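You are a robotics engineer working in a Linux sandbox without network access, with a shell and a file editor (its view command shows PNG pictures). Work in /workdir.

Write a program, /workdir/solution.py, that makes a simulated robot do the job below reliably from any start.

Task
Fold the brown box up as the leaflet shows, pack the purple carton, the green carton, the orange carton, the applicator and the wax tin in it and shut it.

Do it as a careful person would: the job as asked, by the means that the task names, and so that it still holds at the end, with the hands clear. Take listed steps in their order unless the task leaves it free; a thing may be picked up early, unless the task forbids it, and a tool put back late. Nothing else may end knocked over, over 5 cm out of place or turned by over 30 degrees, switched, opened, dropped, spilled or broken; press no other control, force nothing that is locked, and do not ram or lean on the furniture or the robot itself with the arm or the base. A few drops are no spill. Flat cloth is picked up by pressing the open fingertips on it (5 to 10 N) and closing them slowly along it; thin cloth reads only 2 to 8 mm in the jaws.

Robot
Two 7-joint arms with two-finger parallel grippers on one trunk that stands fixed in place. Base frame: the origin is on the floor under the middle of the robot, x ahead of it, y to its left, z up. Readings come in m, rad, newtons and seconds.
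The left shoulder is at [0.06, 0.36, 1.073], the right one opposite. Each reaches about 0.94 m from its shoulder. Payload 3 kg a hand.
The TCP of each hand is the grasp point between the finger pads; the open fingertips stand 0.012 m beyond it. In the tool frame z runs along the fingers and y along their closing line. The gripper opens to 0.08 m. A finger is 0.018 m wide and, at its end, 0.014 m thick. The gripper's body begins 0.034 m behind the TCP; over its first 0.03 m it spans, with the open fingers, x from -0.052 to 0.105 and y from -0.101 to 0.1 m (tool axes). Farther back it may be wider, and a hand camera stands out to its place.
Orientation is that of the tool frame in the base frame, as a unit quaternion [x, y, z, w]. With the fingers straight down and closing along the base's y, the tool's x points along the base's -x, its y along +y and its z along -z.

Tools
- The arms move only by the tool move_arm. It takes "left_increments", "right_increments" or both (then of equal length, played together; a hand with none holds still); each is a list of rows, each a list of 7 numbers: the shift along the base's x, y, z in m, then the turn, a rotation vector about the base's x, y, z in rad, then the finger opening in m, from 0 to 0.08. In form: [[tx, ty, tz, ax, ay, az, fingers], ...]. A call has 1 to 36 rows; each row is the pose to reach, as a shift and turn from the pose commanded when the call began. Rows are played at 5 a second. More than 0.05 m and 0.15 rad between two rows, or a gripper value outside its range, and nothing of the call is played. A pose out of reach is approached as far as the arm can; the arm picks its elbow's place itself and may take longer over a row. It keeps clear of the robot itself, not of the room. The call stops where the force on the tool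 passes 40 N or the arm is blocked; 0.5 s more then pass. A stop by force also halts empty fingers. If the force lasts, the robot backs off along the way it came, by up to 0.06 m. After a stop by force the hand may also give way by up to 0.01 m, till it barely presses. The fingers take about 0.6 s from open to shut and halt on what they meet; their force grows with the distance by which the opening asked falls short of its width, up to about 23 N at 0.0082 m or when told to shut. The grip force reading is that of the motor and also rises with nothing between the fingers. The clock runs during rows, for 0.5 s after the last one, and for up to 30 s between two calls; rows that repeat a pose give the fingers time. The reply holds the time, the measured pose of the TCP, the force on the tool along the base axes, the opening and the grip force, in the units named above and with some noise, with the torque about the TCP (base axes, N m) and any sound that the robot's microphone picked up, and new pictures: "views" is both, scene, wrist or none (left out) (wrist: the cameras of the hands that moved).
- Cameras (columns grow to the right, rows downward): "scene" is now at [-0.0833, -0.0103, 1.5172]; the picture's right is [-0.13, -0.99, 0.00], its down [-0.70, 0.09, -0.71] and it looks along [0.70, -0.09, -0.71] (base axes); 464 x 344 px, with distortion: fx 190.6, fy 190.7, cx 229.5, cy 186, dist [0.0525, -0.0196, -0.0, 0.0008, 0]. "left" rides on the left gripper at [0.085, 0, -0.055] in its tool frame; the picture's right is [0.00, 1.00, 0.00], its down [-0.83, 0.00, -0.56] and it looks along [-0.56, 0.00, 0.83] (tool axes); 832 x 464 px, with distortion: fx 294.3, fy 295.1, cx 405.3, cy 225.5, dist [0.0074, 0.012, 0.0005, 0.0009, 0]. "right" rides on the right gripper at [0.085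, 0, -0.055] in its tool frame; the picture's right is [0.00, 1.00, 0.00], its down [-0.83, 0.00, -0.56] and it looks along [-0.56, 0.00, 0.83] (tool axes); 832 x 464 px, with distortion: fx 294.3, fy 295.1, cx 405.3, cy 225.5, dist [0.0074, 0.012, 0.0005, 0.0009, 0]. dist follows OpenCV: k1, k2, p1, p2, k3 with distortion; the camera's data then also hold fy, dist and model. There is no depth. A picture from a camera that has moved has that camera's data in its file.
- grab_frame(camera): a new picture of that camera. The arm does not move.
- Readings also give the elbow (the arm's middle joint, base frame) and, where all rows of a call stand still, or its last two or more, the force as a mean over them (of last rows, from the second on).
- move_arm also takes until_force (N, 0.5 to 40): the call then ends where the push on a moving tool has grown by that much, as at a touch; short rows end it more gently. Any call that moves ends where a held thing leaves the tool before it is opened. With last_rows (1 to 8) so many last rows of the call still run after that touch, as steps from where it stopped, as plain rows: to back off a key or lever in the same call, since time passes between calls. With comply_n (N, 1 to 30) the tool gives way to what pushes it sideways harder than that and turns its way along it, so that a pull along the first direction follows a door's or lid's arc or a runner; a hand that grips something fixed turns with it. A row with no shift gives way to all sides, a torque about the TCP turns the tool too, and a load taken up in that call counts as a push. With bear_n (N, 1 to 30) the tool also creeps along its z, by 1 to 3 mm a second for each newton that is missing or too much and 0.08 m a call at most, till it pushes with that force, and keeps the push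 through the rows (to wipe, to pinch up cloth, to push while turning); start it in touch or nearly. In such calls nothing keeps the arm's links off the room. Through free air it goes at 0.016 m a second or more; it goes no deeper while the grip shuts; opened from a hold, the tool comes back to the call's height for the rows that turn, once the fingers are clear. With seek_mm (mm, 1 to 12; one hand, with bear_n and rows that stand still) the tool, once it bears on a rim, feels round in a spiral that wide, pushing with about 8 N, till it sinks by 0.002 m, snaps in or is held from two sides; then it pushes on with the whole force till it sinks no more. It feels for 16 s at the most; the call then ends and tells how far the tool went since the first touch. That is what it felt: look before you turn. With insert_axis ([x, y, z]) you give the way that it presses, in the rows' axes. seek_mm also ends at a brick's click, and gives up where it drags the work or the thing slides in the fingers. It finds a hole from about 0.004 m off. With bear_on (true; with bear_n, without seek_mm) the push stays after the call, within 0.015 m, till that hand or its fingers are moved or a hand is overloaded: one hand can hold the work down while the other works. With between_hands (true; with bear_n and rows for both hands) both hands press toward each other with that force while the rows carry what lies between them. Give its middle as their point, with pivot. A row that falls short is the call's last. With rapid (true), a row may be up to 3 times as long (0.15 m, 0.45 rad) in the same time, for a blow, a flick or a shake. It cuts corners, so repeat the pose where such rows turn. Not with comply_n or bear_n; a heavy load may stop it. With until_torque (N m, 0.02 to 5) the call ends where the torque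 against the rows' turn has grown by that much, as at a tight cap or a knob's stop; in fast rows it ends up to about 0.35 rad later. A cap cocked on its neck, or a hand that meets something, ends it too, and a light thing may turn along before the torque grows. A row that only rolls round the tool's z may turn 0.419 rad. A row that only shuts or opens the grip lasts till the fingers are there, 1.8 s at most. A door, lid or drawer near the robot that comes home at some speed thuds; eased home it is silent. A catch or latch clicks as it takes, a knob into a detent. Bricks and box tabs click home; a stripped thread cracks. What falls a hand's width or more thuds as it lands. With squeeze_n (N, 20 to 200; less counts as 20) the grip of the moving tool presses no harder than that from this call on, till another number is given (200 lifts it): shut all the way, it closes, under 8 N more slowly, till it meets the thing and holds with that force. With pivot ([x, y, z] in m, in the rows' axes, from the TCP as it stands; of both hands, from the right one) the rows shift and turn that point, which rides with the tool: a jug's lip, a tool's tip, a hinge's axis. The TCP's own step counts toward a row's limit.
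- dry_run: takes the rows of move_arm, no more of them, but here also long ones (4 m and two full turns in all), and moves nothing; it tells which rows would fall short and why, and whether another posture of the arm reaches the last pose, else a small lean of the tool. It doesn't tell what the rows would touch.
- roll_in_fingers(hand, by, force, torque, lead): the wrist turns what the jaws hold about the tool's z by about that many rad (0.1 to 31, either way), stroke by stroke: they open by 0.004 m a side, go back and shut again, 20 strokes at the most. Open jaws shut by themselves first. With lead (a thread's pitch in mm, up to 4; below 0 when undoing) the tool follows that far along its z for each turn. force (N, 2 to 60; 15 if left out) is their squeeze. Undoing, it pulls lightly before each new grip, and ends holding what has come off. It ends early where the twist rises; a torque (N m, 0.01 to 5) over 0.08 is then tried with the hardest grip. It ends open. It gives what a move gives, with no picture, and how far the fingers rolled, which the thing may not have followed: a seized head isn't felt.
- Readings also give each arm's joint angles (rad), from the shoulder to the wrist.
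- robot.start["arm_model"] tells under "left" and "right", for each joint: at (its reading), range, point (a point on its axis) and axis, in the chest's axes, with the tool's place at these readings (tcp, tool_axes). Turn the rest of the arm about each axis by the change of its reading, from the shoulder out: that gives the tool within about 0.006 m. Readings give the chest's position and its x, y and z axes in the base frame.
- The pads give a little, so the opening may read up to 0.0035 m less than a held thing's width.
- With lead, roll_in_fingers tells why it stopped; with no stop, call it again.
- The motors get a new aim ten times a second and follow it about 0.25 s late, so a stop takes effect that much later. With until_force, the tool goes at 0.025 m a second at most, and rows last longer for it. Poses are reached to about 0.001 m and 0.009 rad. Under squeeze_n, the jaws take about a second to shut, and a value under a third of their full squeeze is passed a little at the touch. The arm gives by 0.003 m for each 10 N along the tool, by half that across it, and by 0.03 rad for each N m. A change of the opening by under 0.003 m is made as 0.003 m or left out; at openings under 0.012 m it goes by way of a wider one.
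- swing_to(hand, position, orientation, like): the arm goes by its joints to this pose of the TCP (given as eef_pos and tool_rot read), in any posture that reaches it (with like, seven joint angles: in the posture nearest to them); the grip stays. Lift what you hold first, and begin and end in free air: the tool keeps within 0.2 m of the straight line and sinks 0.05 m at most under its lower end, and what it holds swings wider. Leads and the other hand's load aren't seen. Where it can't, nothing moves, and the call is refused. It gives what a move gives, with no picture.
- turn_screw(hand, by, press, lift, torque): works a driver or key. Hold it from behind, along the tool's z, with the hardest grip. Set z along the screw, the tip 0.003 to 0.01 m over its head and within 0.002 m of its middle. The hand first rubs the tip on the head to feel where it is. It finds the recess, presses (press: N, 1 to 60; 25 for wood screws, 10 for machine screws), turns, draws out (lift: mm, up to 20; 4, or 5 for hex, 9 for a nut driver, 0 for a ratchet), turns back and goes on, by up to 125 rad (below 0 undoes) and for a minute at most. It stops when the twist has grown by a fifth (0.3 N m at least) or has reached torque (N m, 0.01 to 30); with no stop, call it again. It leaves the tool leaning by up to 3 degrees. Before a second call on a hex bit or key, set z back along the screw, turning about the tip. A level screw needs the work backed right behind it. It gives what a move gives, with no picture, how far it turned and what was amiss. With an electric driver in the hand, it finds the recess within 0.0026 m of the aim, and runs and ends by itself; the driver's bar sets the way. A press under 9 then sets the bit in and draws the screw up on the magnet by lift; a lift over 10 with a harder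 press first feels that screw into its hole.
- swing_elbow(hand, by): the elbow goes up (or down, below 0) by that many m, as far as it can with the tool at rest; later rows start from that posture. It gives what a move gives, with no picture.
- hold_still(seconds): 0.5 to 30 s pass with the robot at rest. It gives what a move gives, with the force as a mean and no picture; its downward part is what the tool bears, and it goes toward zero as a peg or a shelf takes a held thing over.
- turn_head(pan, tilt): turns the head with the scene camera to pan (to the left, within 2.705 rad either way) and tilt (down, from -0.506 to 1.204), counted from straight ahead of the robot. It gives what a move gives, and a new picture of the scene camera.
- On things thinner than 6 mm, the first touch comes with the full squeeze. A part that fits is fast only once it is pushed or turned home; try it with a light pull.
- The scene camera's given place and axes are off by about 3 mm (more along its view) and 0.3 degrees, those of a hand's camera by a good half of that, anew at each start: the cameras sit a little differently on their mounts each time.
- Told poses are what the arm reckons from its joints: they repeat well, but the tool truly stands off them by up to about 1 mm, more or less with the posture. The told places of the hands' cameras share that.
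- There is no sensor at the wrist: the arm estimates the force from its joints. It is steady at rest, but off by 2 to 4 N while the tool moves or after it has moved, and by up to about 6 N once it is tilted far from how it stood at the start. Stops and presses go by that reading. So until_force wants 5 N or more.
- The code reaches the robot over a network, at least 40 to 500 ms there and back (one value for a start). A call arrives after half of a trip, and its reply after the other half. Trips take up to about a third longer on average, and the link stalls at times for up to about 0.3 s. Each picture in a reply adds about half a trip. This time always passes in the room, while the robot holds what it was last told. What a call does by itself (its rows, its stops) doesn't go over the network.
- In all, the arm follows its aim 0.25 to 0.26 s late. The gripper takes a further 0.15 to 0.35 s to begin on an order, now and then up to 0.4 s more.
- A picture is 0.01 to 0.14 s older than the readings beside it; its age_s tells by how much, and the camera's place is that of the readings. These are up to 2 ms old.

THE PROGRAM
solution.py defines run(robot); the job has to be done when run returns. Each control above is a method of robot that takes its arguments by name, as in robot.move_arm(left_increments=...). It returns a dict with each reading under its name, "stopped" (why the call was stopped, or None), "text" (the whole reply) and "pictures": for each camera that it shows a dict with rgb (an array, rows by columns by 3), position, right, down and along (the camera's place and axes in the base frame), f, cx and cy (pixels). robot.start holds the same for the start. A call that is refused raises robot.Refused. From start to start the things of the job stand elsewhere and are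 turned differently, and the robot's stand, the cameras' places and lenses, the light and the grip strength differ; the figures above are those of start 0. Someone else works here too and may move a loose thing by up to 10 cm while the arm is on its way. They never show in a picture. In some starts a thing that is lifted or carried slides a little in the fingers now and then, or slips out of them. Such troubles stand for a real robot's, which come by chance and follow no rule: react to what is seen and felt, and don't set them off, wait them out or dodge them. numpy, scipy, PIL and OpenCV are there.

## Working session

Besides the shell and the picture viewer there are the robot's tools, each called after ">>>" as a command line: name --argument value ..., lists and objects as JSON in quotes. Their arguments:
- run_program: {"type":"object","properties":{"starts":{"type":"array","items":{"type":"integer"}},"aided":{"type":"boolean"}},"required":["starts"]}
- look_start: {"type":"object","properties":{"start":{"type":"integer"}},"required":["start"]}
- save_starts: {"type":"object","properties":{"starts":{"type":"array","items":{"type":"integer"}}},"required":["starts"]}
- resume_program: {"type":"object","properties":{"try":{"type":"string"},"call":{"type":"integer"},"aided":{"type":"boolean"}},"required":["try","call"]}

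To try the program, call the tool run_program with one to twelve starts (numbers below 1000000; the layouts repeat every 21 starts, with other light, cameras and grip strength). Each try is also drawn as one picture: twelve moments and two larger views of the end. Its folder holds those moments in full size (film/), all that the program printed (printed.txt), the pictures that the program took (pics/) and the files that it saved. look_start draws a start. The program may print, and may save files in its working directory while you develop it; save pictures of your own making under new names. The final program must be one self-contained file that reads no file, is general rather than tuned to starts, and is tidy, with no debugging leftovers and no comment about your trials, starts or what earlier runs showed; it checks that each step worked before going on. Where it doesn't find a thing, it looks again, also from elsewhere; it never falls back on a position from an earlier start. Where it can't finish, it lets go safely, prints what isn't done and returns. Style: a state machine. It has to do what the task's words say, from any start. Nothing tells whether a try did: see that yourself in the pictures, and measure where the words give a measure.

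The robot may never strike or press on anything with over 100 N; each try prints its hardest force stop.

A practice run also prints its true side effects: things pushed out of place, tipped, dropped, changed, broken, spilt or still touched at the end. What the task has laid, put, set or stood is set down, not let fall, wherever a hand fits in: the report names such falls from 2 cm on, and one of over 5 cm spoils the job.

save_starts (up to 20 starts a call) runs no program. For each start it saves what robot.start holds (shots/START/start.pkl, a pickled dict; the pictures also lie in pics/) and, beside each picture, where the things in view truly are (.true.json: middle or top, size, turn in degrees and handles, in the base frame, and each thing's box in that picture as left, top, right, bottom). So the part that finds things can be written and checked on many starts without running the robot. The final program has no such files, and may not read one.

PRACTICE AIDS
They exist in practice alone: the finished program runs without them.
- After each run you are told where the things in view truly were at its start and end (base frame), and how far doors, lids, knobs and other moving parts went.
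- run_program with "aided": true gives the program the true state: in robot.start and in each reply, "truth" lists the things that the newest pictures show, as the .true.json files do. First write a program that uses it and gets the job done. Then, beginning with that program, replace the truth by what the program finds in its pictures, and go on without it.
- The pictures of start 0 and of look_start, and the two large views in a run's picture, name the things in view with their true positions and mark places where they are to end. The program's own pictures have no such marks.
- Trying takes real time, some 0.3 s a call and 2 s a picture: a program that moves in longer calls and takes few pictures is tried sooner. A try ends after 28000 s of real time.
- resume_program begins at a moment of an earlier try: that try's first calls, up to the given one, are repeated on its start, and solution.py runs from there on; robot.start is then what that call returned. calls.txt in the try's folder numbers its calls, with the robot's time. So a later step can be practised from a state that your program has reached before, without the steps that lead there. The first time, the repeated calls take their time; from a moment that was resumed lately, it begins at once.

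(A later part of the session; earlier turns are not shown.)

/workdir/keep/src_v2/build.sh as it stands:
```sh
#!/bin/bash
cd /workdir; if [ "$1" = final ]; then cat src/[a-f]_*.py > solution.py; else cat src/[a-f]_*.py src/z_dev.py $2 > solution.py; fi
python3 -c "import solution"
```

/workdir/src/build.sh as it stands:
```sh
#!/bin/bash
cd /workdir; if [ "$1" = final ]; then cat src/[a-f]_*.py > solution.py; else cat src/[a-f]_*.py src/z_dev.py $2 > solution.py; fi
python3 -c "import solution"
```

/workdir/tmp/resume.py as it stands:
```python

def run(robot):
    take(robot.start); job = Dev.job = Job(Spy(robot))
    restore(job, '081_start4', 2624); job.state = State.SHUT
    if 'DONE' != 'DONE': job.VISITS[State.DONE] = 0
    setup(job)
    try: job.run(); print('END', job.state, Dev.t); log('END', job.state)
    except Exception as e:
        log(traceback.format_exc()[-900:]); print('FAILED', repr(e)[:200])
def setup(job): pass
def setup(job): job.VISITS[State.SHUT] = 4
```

```bash
cd /workdir; cat src/z_dev.py; cat tmp/res34.py; cat dev/off.py dev/data.py; cat tmp/o36.py tmp/o34.py
```

```text
# ============================================================================ DEV SHIM
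import json, traceback, time
np.set_printoptions(precision=3, suppress=True, linewidth=160)
TRUE_NAME = {'near side': 'right side', 'far side': 'left side', 'near front ear': 'right front ear', 'near back ear': 'right back ear',
             'far front ear': 'left front ear', 'far back ear': 'left back ear', 'front': 'front wall', 'ridge': 'wall top', 'inner': 'inner wall',
             'back': 'back wall', 'lid': 'lid', 'flap': 'lid flap', 'near wing': 'right lid wing', 'far wing': 'left lid wing'}
SHORT = dict(zip(TRUE_NAME, 'RS LS RFE RBE LFE LBE FW WT IW BW LID FL RW LW'.split()))
class Dev:
    things = {}; fresh = {}; pics = []; folds = dict.fromkeys(HINGED, 0.0); shown = dict(folds); t = 0; job = None; room = None
def log(*a):
    with open('log.txt', 'a') as f: print(f'{Dev.t:5.0f}', *a, file=f)
def take(rep):
    Dev.t = rep.get('time_s', Dev.t)
    for t in rep.get('truth', []) or []:
        old = Dev.things.get(t['name'])
        if old and t['name'] in list(GOODS) + ['blue goods tray'] and np.linalg.norm(np.subtract(old['centre'], t['centre'])) > 0.003:
            log('   moved', t['name'], old['centre'], '->', t['centre'], t['yaw'], t['tilt'])
        Dev.things[t['name']] = Dev.fresh[t['name']] = t
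    for n, tn in TRUE_NAME.items():
        if 'brown box ' + tn in Dev.things: Dev.folds[n] = Dev.things['brown box ' + tn]['now']
def true_box():
    if 'brown box' not in Dev.things: return None
    b = Dev.things['brown box']; box = Box(*b['centre'][:2], math.radians(b['yaw']), Dev.folds)
    P, Q = [[0, 0]], [b['centre'][:2]]
    F = panel_frames(Dev.folds)
    for n, tn in TRUE_NAME.items():
        t = Dev.fresh.get('brown box ' + tn)
        if t and n in MIDDLE:
            R, s = F[n]; P.append((R[0] @ [*MIDDLE[n], 1.5] + s[0])[:2] / 1000); Q.append(t['centre'][:2])
    if len(P) > 3 and 'brown box' in Dev.fresh and Dev.folds['lid'] < 20:
        P, Q = np.array(P), np.array(Q); p, q = P - P.mean(0), Q - Q.mean(0)
        yaw = math.atan2((p[:, 0] * q[:, 1] - p[:, 1] * q[:, 0]).sum(), (p * q).sum())
        o = Q.mean(0) - Rot.from_euler('z', yaw).as_matrix()[:2, :2] @ P.mean(0)
        box = Box(*o, yaw, Dev.folds)
    return box
MIDDLE = {'near side': (128, 0), 'far side': (-128, 0), 'front': (0, -118), 'back': (0, 118), 'lid': (0, 230.75), 'ridge': (0, -148), 'flap': (0, 339.5)}
def describe(box):
    ch = ' '.join(f'{SHORT[n]}={v:.0f}' for n, v in box.folds.items() if abs(v - Dev.shown[n]) > 1.5)
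    Dev.shown.update({n: v for n, v in box.folds.items() if abs(v - Dev.shown[n]) > 1.5})
    return f'({box.origin[0]:.3f},{box.origin[1]:.3f},{math.degrees(wrap(box.yaw - math.pi)):+.1f}) {ch}'
def record(kind, **more):
    with open('looks.jsonl', 'a') as f:
        f.write(json.dumps({'kind': kind, 't': Dev.t, 'pics': Dev.pics, 'things': Dev.fresh, 'folds': Dev.folds, **more}) + '\n')
    Dev.pics = []
def dump(box): return box and [*map(float, box.origin[:2]), float(box.yaw), dict(box.folds)]
class Spy:
    def __init__(self, robot): self.r = robot; self.start = robot.start; self.Refused = robot.Refused; self.calls = 0
    def __getattr__(self, name):
        def call(**kw):
            rep = getattr(self.r, name)(**kw); self.calls += 1
            if name != 'grab_frame' and not Dev.pics: Dev.fresh = {}
            take(rep)
            if name == 'grab_frame': Dev.pics.append([kw['camera'], [float(v) for v in rep['pictures'][kw['camera']]['position']]])
            if rep['stopped'] and 'as was asked' not in rep['stopped']: log('   STOP', rep['stopped'][:75])
            for l in rep['text'].split('\n'):
                if any(w in l.lower() for w in ('sound', 'click', 'heard', 'thud')): log('   SOUND', l[:120])
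            return rep
        return call
_arrived = Arms.arrived
def arrived(self, hand):
    ok = _arrived(self, hand)
    if not ok:
        (tip, turn), (aim, aim_turn) = self.pose(hand), self.aim[hand]
        log('   short', hand, aim, f'by {np.linalg.norm(tip - aim):.3f} {(turn * aim_turn.inv()).magnitude():.2f} stretch {stretch(hand, aim, aim_turn):.3f} F', self.force(hand).round(), [f.name for f in traceback.extract_stack()[-7:-2]][:4], self.reply[hand + '_joint angles'])
    return ok
Arms.arrived = arrived
_park = Arms.park
def park(self, hand):
    _park(self, hand); q = np.array(self.reply[hand + '_joint angles'])
    if np.abs(q - Dev.parked.get(hand, 9)).max() > 0.3: Dev.parked[hand] = q; log('   parked', hand, q.round(2))
Arms.park = park; Dev.parked = {}
def traced(name):
    f = getattr(Hands, name)
    def g(self, *a, **k):
        log(name, *[x for x in a if isinstance(x, (str, int, float))], *[f'fold {x.fold:.0f} w {x.width}' for x in a if isinstance(x, Crease)], f'call {self.arms.robot.calls}')
        r = f(self, *a, **k)
        if r is not None: log('   ->', r)
        return r
    setattr(Hands, name, g)
for _n in 'pry bend turn_up overfold push_side carry sweep_ear tuck_ear pull_front roll_front press_ridge lift_lid raise_back shut_lid press_lid tuck_flap'.split(): traced(_n)
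_step_off = Hands.step_off
def step_off(self, crease):
    A = self.arms; f = A.force(RIGHT); roll = self.roll_of(crease); g = A.gap(RIGHT)
    log(f'   end roll {roll:.1f} inset {-(crease.local(A.tip(RIGHT))[0] - (g / 2 + 9) * cosd(roll)):.1f} gap {g:.1f} grip {A.grip(RIGHT):.0f} F {f @ crease.outward:.0f},{f[2]:.0f}')
    _step_off(self, crease)
Hands.step_off = step_off
_level = Hands.level
def level(self, crease, gap, table, force):
    ok = _level(self, crease, gap, table, force)
    log(f'   level table {table:.2f} roll {self.roll_of(crease):.2f} high {self.height_of(crease, gap / 2) - table:.2f} F {self.arms.force(RIGHT)[2]:.0f} e {(crease.point(crease.width, 0)[0] - Dev.job.eyes.room.edge) * 1000:.0f}')
    return ok
Hands.level = level
def note(self, tag):
    if tag.startswith('lost'): return log('  ', tag[:150])
    if not Dev.things: return log('  ', tag, self.arms.force(RIGHT).round(), self.arms.force(LEFT).round())
    take(self.arms.robot.r.grab_frame(camera='scene'))
    log('  ', tag, describe(true_box()), Dev.things['brown box']['tilt'], self.arms.force(RIGHT).round(), self.arms.force(LEFT).round())
_seat = Hands.seat_tabs
def seat(self):
    _seat(self); note(self, 'seated')
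Hands.seat_tabs = seat
def _init(self, text): Exception.__init__(self, text); log('   SETBACK', text)
Setback.__init__ = _init
def errors(box, names):
    t = true_box()
    if t is None: return ''
    e, y = t.local(box.origin), math.degrees(wrap(box.yaw - t.yaw))
    out = f' E({e[0]:.1f},{e[1]:.1f},{y:.1f})' if np.abs(e).max() > 1.6 or abs(y) > 0.5 else ''
    return out + ''.join(f' E:{SHORT[n]}{box.folds[n] - t.folds[n]:+.0f}' for n in HINGED if abs(box.folds[n] - t.folds[n]) > (2.5 if n in names else 6)
                         and not (t.folds['front'] > 80 and n in FRONT_EARS + ['ridge', 'inner']))
_track = BoxFit.track
def track(self, moved):
    prior = dump(self.box); ok = _track(self, moved)
    record('box', prior=prior, moved=list(moved), true=dump(true_box()), est=dump(self.box), ok=bool(ok), mount=list(Dev.job.eyes.mount[RIGHT]))
    log('   box' if ok else '   NOBOX', describe(true_box() or self.box) + errors(self.box, moved), f'q{self.quality(PANELS):.2f}')
    return ok
BoxFit.track = track
_survey = Eyes.survey
def survey(self):
    box = _survey(self); room = self.room
    record('survey', true=dump(true_box()), est=dump(box), mount=list(self.mount[RIGHT]))
    log(f'room edge {room.edge:.3f} tray {room.tray.min(0)} {room.tray.max(0)} towel {room.towel[:, 1].max(initial=-1):.3f} mount {(self.mount[RIGHT] * 1000).round(1)}', describe(box) + errors(box, []))
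    return box
Eyes.survey = survey
def good_text(g):
    if g is None: return 'None'
    t = Dev.fresh.get(g.name); out = f'{g.name[:3]}({g.foot[0]:.3f},{g.foot[1]:.3f},{wrap(g.yaw, 180):.0f})' + ('S' if g.size != GOODS[g.name] else '')
    if t:
        e = (g.foot - t['centre'])[:2] * 1000; y = 0 if g.name == TIN else wrap(g.yaw - t['yaw'], 180)
        if np.abs(e).max() > 2.5 or abs(y) > 4 or t['tilt'] > 4: out += f"E({e[0]:.0f},{e[1]:.0f},{y:.0f},t{t['tilt']})"
    return out
_find_goods = Eyes.find_goods
def find_goods(self, box, packed):
    try: goods = _find_goods(self, box, packed)
    finally: record('goods')
    log('   goods', *[good_text(g) for g in goods if 'E(' in good_text(g)], 'in:', *[f'{g.name[:3]}{box.local(g.foot)[:2].round()}' for g in goods if box.holds(g.foot)][-5:] if sum(box.holds(g.foot) for g in goods) > 4 else [sum(box.holds(g.foot) for g in goods)])
    return goods
Eyes.find_goods = find_goods
_find_good = Eyes.find_good
def find_good(self, name, views, box, near=None):
    g = _find_good(self, name, views, box, near)
    if near is not None: record('good', name=name); log('   hover', good_text(g))
    return g
Eyes.find_good = find_good
_pick = Packer.pick
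def pick(self, good, grasp):
    log('pick', good.name, grasp.hand, f'pitch {grasp.pitch} open {grasp.opening:.0f} call {self.arms.robot.calls}'); Dev.hand = grasp.hand
    _pick(self, good, grasp)
Packer.pick = pick
_put = Packer.put
def put(self, good, grasp, foot, *a, **k):
    ok = _put(self, good, grasp, foot, *a, **k)
    if not ok: log('   put failed', good.name)
    return ok
Packer.put = put
def run(robot):
    take(robot.start); job = Dev.job = Job(Spy(robot))
    try: job.run(); print('END', job.state, Dev.t); log('END', job.state)
    except Exception as e:
        log(traceback.format_exc()[-900:]); print('FAILED', repr(e)[:200])
def restore(job, run, t):
    """the state of the job as it was before time t in an earlier run"""
    import sys; sys.path.insert(0, '/workdir/dev'); import data
    L = data.looks(run); last = [l for l in L if l['t'] <= t and l['kind'] == 'box'][-1]; first = [l for l in L if l['kind'] == 'survey'][-1]
    job.eyes.mount[RIGHT] = np.array(last['mount']); job.box = Box(*last['est']); Dev.folds.update(last['folds']); Dev.things.update(last['things'])
    job.eyes.room = measure_room([View(data.picture(f)) for f in first['files'][:-5] + first['files'][-2:]])
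    job.arms.clicked = job.box.folds['front'] > 80

def run(robot):
    take(robot.start); job = Dev.job = Job(Spy(robot)); A=job.arms
    job.box = Box(.6270,-.1889,math.pi+math.radians(.4))
    print(robot.start['text'][:1500])
    print(job.box.local(A.tip(RIGHT)).round(1), job.box.local(A.tip(LEFT)).round(1))
    for c in ('left','right','scene'): take(robot.grab_frame(camera=c))
    print(describe(true_box()), Dev.things['brown box'])
    for n in ('right lid wing','left lid wing','lid','back wall','lid flap'): print(Dev.things.get('brown box '+n))
"""state of a final-build run from its pictures"""
import sys, glob; sys.path.insert(0,'/workdir'); sys.path.insert(0,'/workdir/dev')
import data
def files(run): return sorted([f for f in glob.glob(f'/workdir/runs/{run}/pics/*.png') if not f.split('/')[-1].startswith('000')], key=lambda f:int(f.split('/')[-1].split('_')[0]))
def survey(S, run):
    F=files(run); k=[i for i,f in enumerate(F) if 'left' in f][0]
    V=[S.View(data.picture(f)) for f in F[:k+1]]
    wide,close,left=V[:k-4],V[k-4:k],V[k]
    fit=S.BoxFit(wide,S.Box(.7,-.2,S.math.pi)); fit.search(S.PANELS,.22,42)
    fit=S.BoxFit(close,fit.box); fit.search(S.PANELS,.012,3); m=fit.calibrate(S.np.zeros(6))
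    return m, S.measure_room([*wide,close[-1],left])
def views(S, run, ns, m): return [S.View(data.picture(f'/workdir/runs/{run}/pics/{n:03d}_right.png'),m) for n in ns]
def show(S, box): return f'({box.origin[0]:.4f},{box.origin[1]:.4f},{S.math.degrees(S.wrap(box.yaw-S.math.pi)):+.1f}) '+' '.join(f'{n}={v:.0f}' for n,v in box.folds.items())
"""looks of earlier runs with their pictures"""
import json, glob, numpy as np
from PIL import Image
def looks(run):
    d = sorted(glob.glob(f'/workdir/runs/{run}*'))[0]
    meta = [(f, json.load(open(f))) for f in sorted(glob.glob(d + '/pics/*.json'), key=lambda f: int(f.split('/')[-1].split('_')[0])) if 'true' not in f]
    out, k = [], 0
    for l in open(d + '/looks.jsonl'):
        L = json.loads(l); L['files'] = []
        for cam, pos in L['pics']:
            while not (cam in meta[k][0].split('/')[-1] and np.abs(np.subtract(meta[k][1]['position'], pos)).max() < 2e-4): k += 1
            L['files'].append(meta[k][0].replace('.json', '.png')); k += 1
        out.append(L)
    return out
def picture(f):
    c = json.load(open(f.replace('.png', '.json'))); c['rgb'] = np.array(Image.open(f).convert('RGB')); return c
import sys; sys.path.insert(0,'/workdir/dev'); import off, solution as S, numpy as np, math
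run='101_start36'; m=np.array([0.00029, -0.00125, -0.001, 0.00067, 0.00084, 0.00066])
f={'front': 29.0, 'ridge': 59.0, 'inner': -8.0, 'back': 0.0, 'lid': 0.0, 'flap': 0.0, 'near side': 81.0, 'near wing': 0.0, 'near front ear': 82.0, 'near back ear': 51.0, 'far side': 82.0, 'far wing': -1.0, 'far front ear': 81.0, 'far back ear': 52.0}
rng=np.random.default_rng(0); V=off.views(S,run,(395,397),m)
for k in range(10):
    box=S.Box(.6322+rng.normal()*.0005,-.2001+rng.normal()*.0005,math.pi+.005+rng.normal()*.002,f)
    box.folds.update(dict.fromkeys(['front', 'ridge', 'inner', *S.SIDES, *S.FRONT_EARS], 90.0))
    fit=S.BoxFit(V,box); ok=fit.track(['front','ridge','inner',*S.BACK_EARS]); print(ok,round(fit.quality(S.PANELS),2),off.show(S,fit.box).replace('near ','n').replace('far ','f')[:70])
import sys; sys.path.insert(0,'/workdir/dev'); import off, solution as S, numpy as np, math, data
run='101_start34'; m,room=off.survey(S,run); print(m.tolist())
rng=np.random.default_rng(0); V=off.views(S,run,(863,865),m)
for k in range(5):
    f=dict.fromkeys(S.HINGED,90.); f.update({'back':30,'lid':-1,'flap':101,'near wing':52,'far wing':54,'near back ear':85,'far back ear':85})
    fit=S.BoxFit(V,S.Box(.627+rng.normal()*.0003,-.1886+rng.normal()*.0003,math.pi+.007,f)); fit.track([]); print(off.show(S,fit.box)[:60])
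```

```bash
cd /workdir; ls runs | tail -40; sed -n 795,925p runs/101_start34/calls.txt | cut -c1-220; cat dev/s.sh dev/l.sh dev/r.sh
```

```text
096_start16
096_start17
097_start11
098_start11
098_start13
098_start14
098_start15
098_start18
098_start19
099_start22
099_start23
099_start24
099_start25
099_start26
099_start28
099_start29
099_start30
100_start20
100_start27
100_start31
100_start33
100_start37
100_start38
100_start45
100_start46
100_start49
100_start63
101_start32
101_start34
101_start35
101_start36
101_start44
101_start47
101_start48
101_start66
101_start70
101_start84
102_start34
103_start34
104_start34
795 2059.2 s move_arm
796 2059.3 s grab_frame
797 2067.2 s move_arm
798 2067.3 s grab_frame
799 2071.3 s move_arm
800 2071.4 s grab_frame
801 2078.6 s move_arm
802 2079.9 s move_arm
803 2081.2 s move_arm
804 2082.0 s move_arm
805 2086.2 s move_arm
806 2092.3 s move_arm
807 2094.1 s move_arm
808 2099.9 s move_arm
809 2103.1 s move_arm
810 2107.8 s move_arm
811 2112.5 s move_arm
812 2115.5 s move_arm
813 2118.9 s move_arm
814 2122.2 s move_arm
815 2123.8 s move_arm
816 2124.9 s move_arm
817 2125.7 s move_arm
818 2127.0 s move_arm
819 2132.8 s move_arm
820 2138.3 s swing_to
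821 2140.5 s move_arm
822 2140.7 s grab_frame
823 2144.6 s move_arm
824 2144.8 s grab_frame
825 2153.5 s move_arm
826 2154.8 s move_arm
827 2156.0 s move_arm
828 2156.9 s move_arm
829 2160.9 s move_arm
830 2166.9 s move_arm
831 2168.8 s move_arm
832 2174.6 s move_arm
833 2177.7 s move_arm
834 2181.9 s move_arm
835 2186.1 s move_arm
836 2189.2 s move_arm
837 2193.5 s move_arm
838 2198.0 s move_arm
839 2199.8 s move_arm
840 2200.9 s move_arm
841 2201.8 s move_arm
842 2203.0 s move_arm
843 2208.9 s move_arm
844 2215.8 s swing_to
845 2218.1 s move_arm
846 2218.2 s grab_frame
847 2222.1 s move_arm
848 2222.3 s grab_frame
849 2230.8 s move_arm
850 2238.6 s move_arm
851 2239.4 s move_arm
852 2245.1 s hold_still
853 2247.7 s move_arm
854 2249.4 s move_arm
855 2249.5 s grab_frame
856 2253.4 s move_arm
857 2253.6 s grab_frame
858 2262.0 s move_arm
859 2263.0 s move_arm
860 2265.7 s move_arm
861 2266.7 s move_arm
862 2269.8 s move_arm
863 2273.2 s move_arm
864 2277.6 s move_arm
865 2280.9 s move_arm
866 2281.0 s grab_frame
867 2285.0 s move_arm
868 2285.1 s grab_frame
869 2293.6 s move_arm
870 2294.8 s move_arm
871 2296.1 s move_arm
872 2296.9 s move_arm
873 2301.2 s move_arm
874 2307.3 s move_arm
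875 2309.1 s move_arm
876 2314.9 s move_arm
877 2317.9 s move_arm
878 2322.4 s move_arm
879 2324.3 s move_arm
880 2325.7 s move_arm
881 2326.9 s move_arm
882 2328.2 s move_arm
883 2329.5 s move_arm
884 2330.7 s move_arm
885 2331.8 s move_arm
886 2332.8 s move_arm
887 2334.7 s move_arm
888 2335.9 s move_arm
889 2341.7 s move_arm
890 2347.2 s swing_to
891 2350.4 s move_arm
892 2350.6 s grab_frame
893 2354.6 s move_arm
894 2354.7 s grab_frame
895 2363.2 s move_arm
896 2371.0 s move_arm
897 2371.9 s move_arm
898 2377.5 s hold_still
899 2380.1 s move_arm
900 2381.8 s move_arm
901 2381.9 s grab_frame
902 2385.9 s move_arm
903 2386.0 s grab_frame
904 2392.4 s move_arm
905 2395.1 s move_arm
906 2399.5 s move_arm
907 2403.1 s move_arm
908 2403.2 s grab_frame
909 2407.2 s move_arm
910 2407.3 s grab_frame
911 2416.1 s move_arm
912 2417.3 s move_arm
913 2418.5 s move_arm
914 2419.4 s move_arm
915 2423.4 s move_arm
916 2429.5 s move_arm
917 2431.3 s move_arm
918 2437.1 s move_arm
919 2440.2 s move_arm
920 2444.6 s move_arm
921 2446.5 s move_arm
922 2448.0 s move_arm
923 2449.3 s move_arm
924 2450.5 s move_arm
925 2451.8 s move_arm
#!/bin/bash
# s.sh RUNNO : one summary line or two per start
for r in /workdir/runs/$1_start*; do
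python3 - $r <<'P'
import sys,re,collections,os
r=sys.argv[1]; L=open(r+'/log.txt').read().split('\n'); c=collections.Counter(); ev=[]
for l in L:
    w=l.split()
    if len(w)<2: continue
    if w[1] in ('pry','bend','turn_up','overfold','push_side','sweep_ear','tuck_ear','pull_front','roll_front','seated','press_ridge','lift_lid','raise_back','pick','shut_lid','press_lid','tuck_flap','carry'): c[w[1]]+=1
    if w[1] in ('SETBACK','NOBOX','put'): ev.append(' '.join(w[:9])[:60])
    if w[1]=='short': c['short']+=1
    if 'STOP' in l and 'limit' in l: c['40N']+=1
    if 'thud' in l: ev.append(w[0]+' THUD')
    if w[1]=='END': end=w[0]+' '+w[2]
base=dict(push_side=2,sweep_ear=4,tuck_ear=2,pull_front=1,roll_front=1,press_ridge=1,lift_lid=1,raise_back=1,shut_lid=1,press_lid=1,overfold=1)
print(os.path.basename(r), globals().get('end','??'), ' '.join(f'{k}={v}' for k,v in c.items() if base.get(k)!=v), '|', '; '.join(ev[:6]), f'(+{len(ev)-6})' if len(ev)>6 else '')
P
done
#!/bin/bash
# l.sh RUN from to : compact log
awk -v a=${2:-0} -v b=${3:-99999} '$1+0>=a && $1+0<=b' /workdir/runs/$1/log.txt | grep -v "^  File\|^    [a-z]\|level\|end roll" | sed -E 's/ call [0-9]+//; s/stopped in row/row/; s/the force on the tool passed its limit.*/40N/; s/ q(0\.[89][0-9]|1\.[0-9]+)$//; s/ +/ /g' | awk '{ if ($2=="box") {$1=""; $2=""; printf " |%s", $0} else printf "\n%s", $0 } END {print ""}' | cut -c1-${W:-200}
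#!/bin/bash
# r.sh RUN T STATE UNTIL [extra.py]: builds a solution that goes on from time T of RUN
cd /workdir
cat > tmp/resume.py <<F

def run(robot):
    take(robot.start); job = Dev.job = Job(Spy(robot))
    restore(job, '$1', $2); job.state = State.$3
    if '$4' != 'DONE': job.VISITS[State.$4] = 0
    setup(job)
    try: job.run(); print('END', job.state, Dev.t); log('END', job.state)
    except Exception as e:
        log(traceback.format_exc()[-900:]); print('FAILED', repr(e)[:200])
def setup(job): pass
F
[ -n "$5" ] && cat $5 >> tmp/resume.py
src/build.sh dev tmp/resume.py
python3 dev/c.py $1 $(($2-3)) $(($2+3))
```

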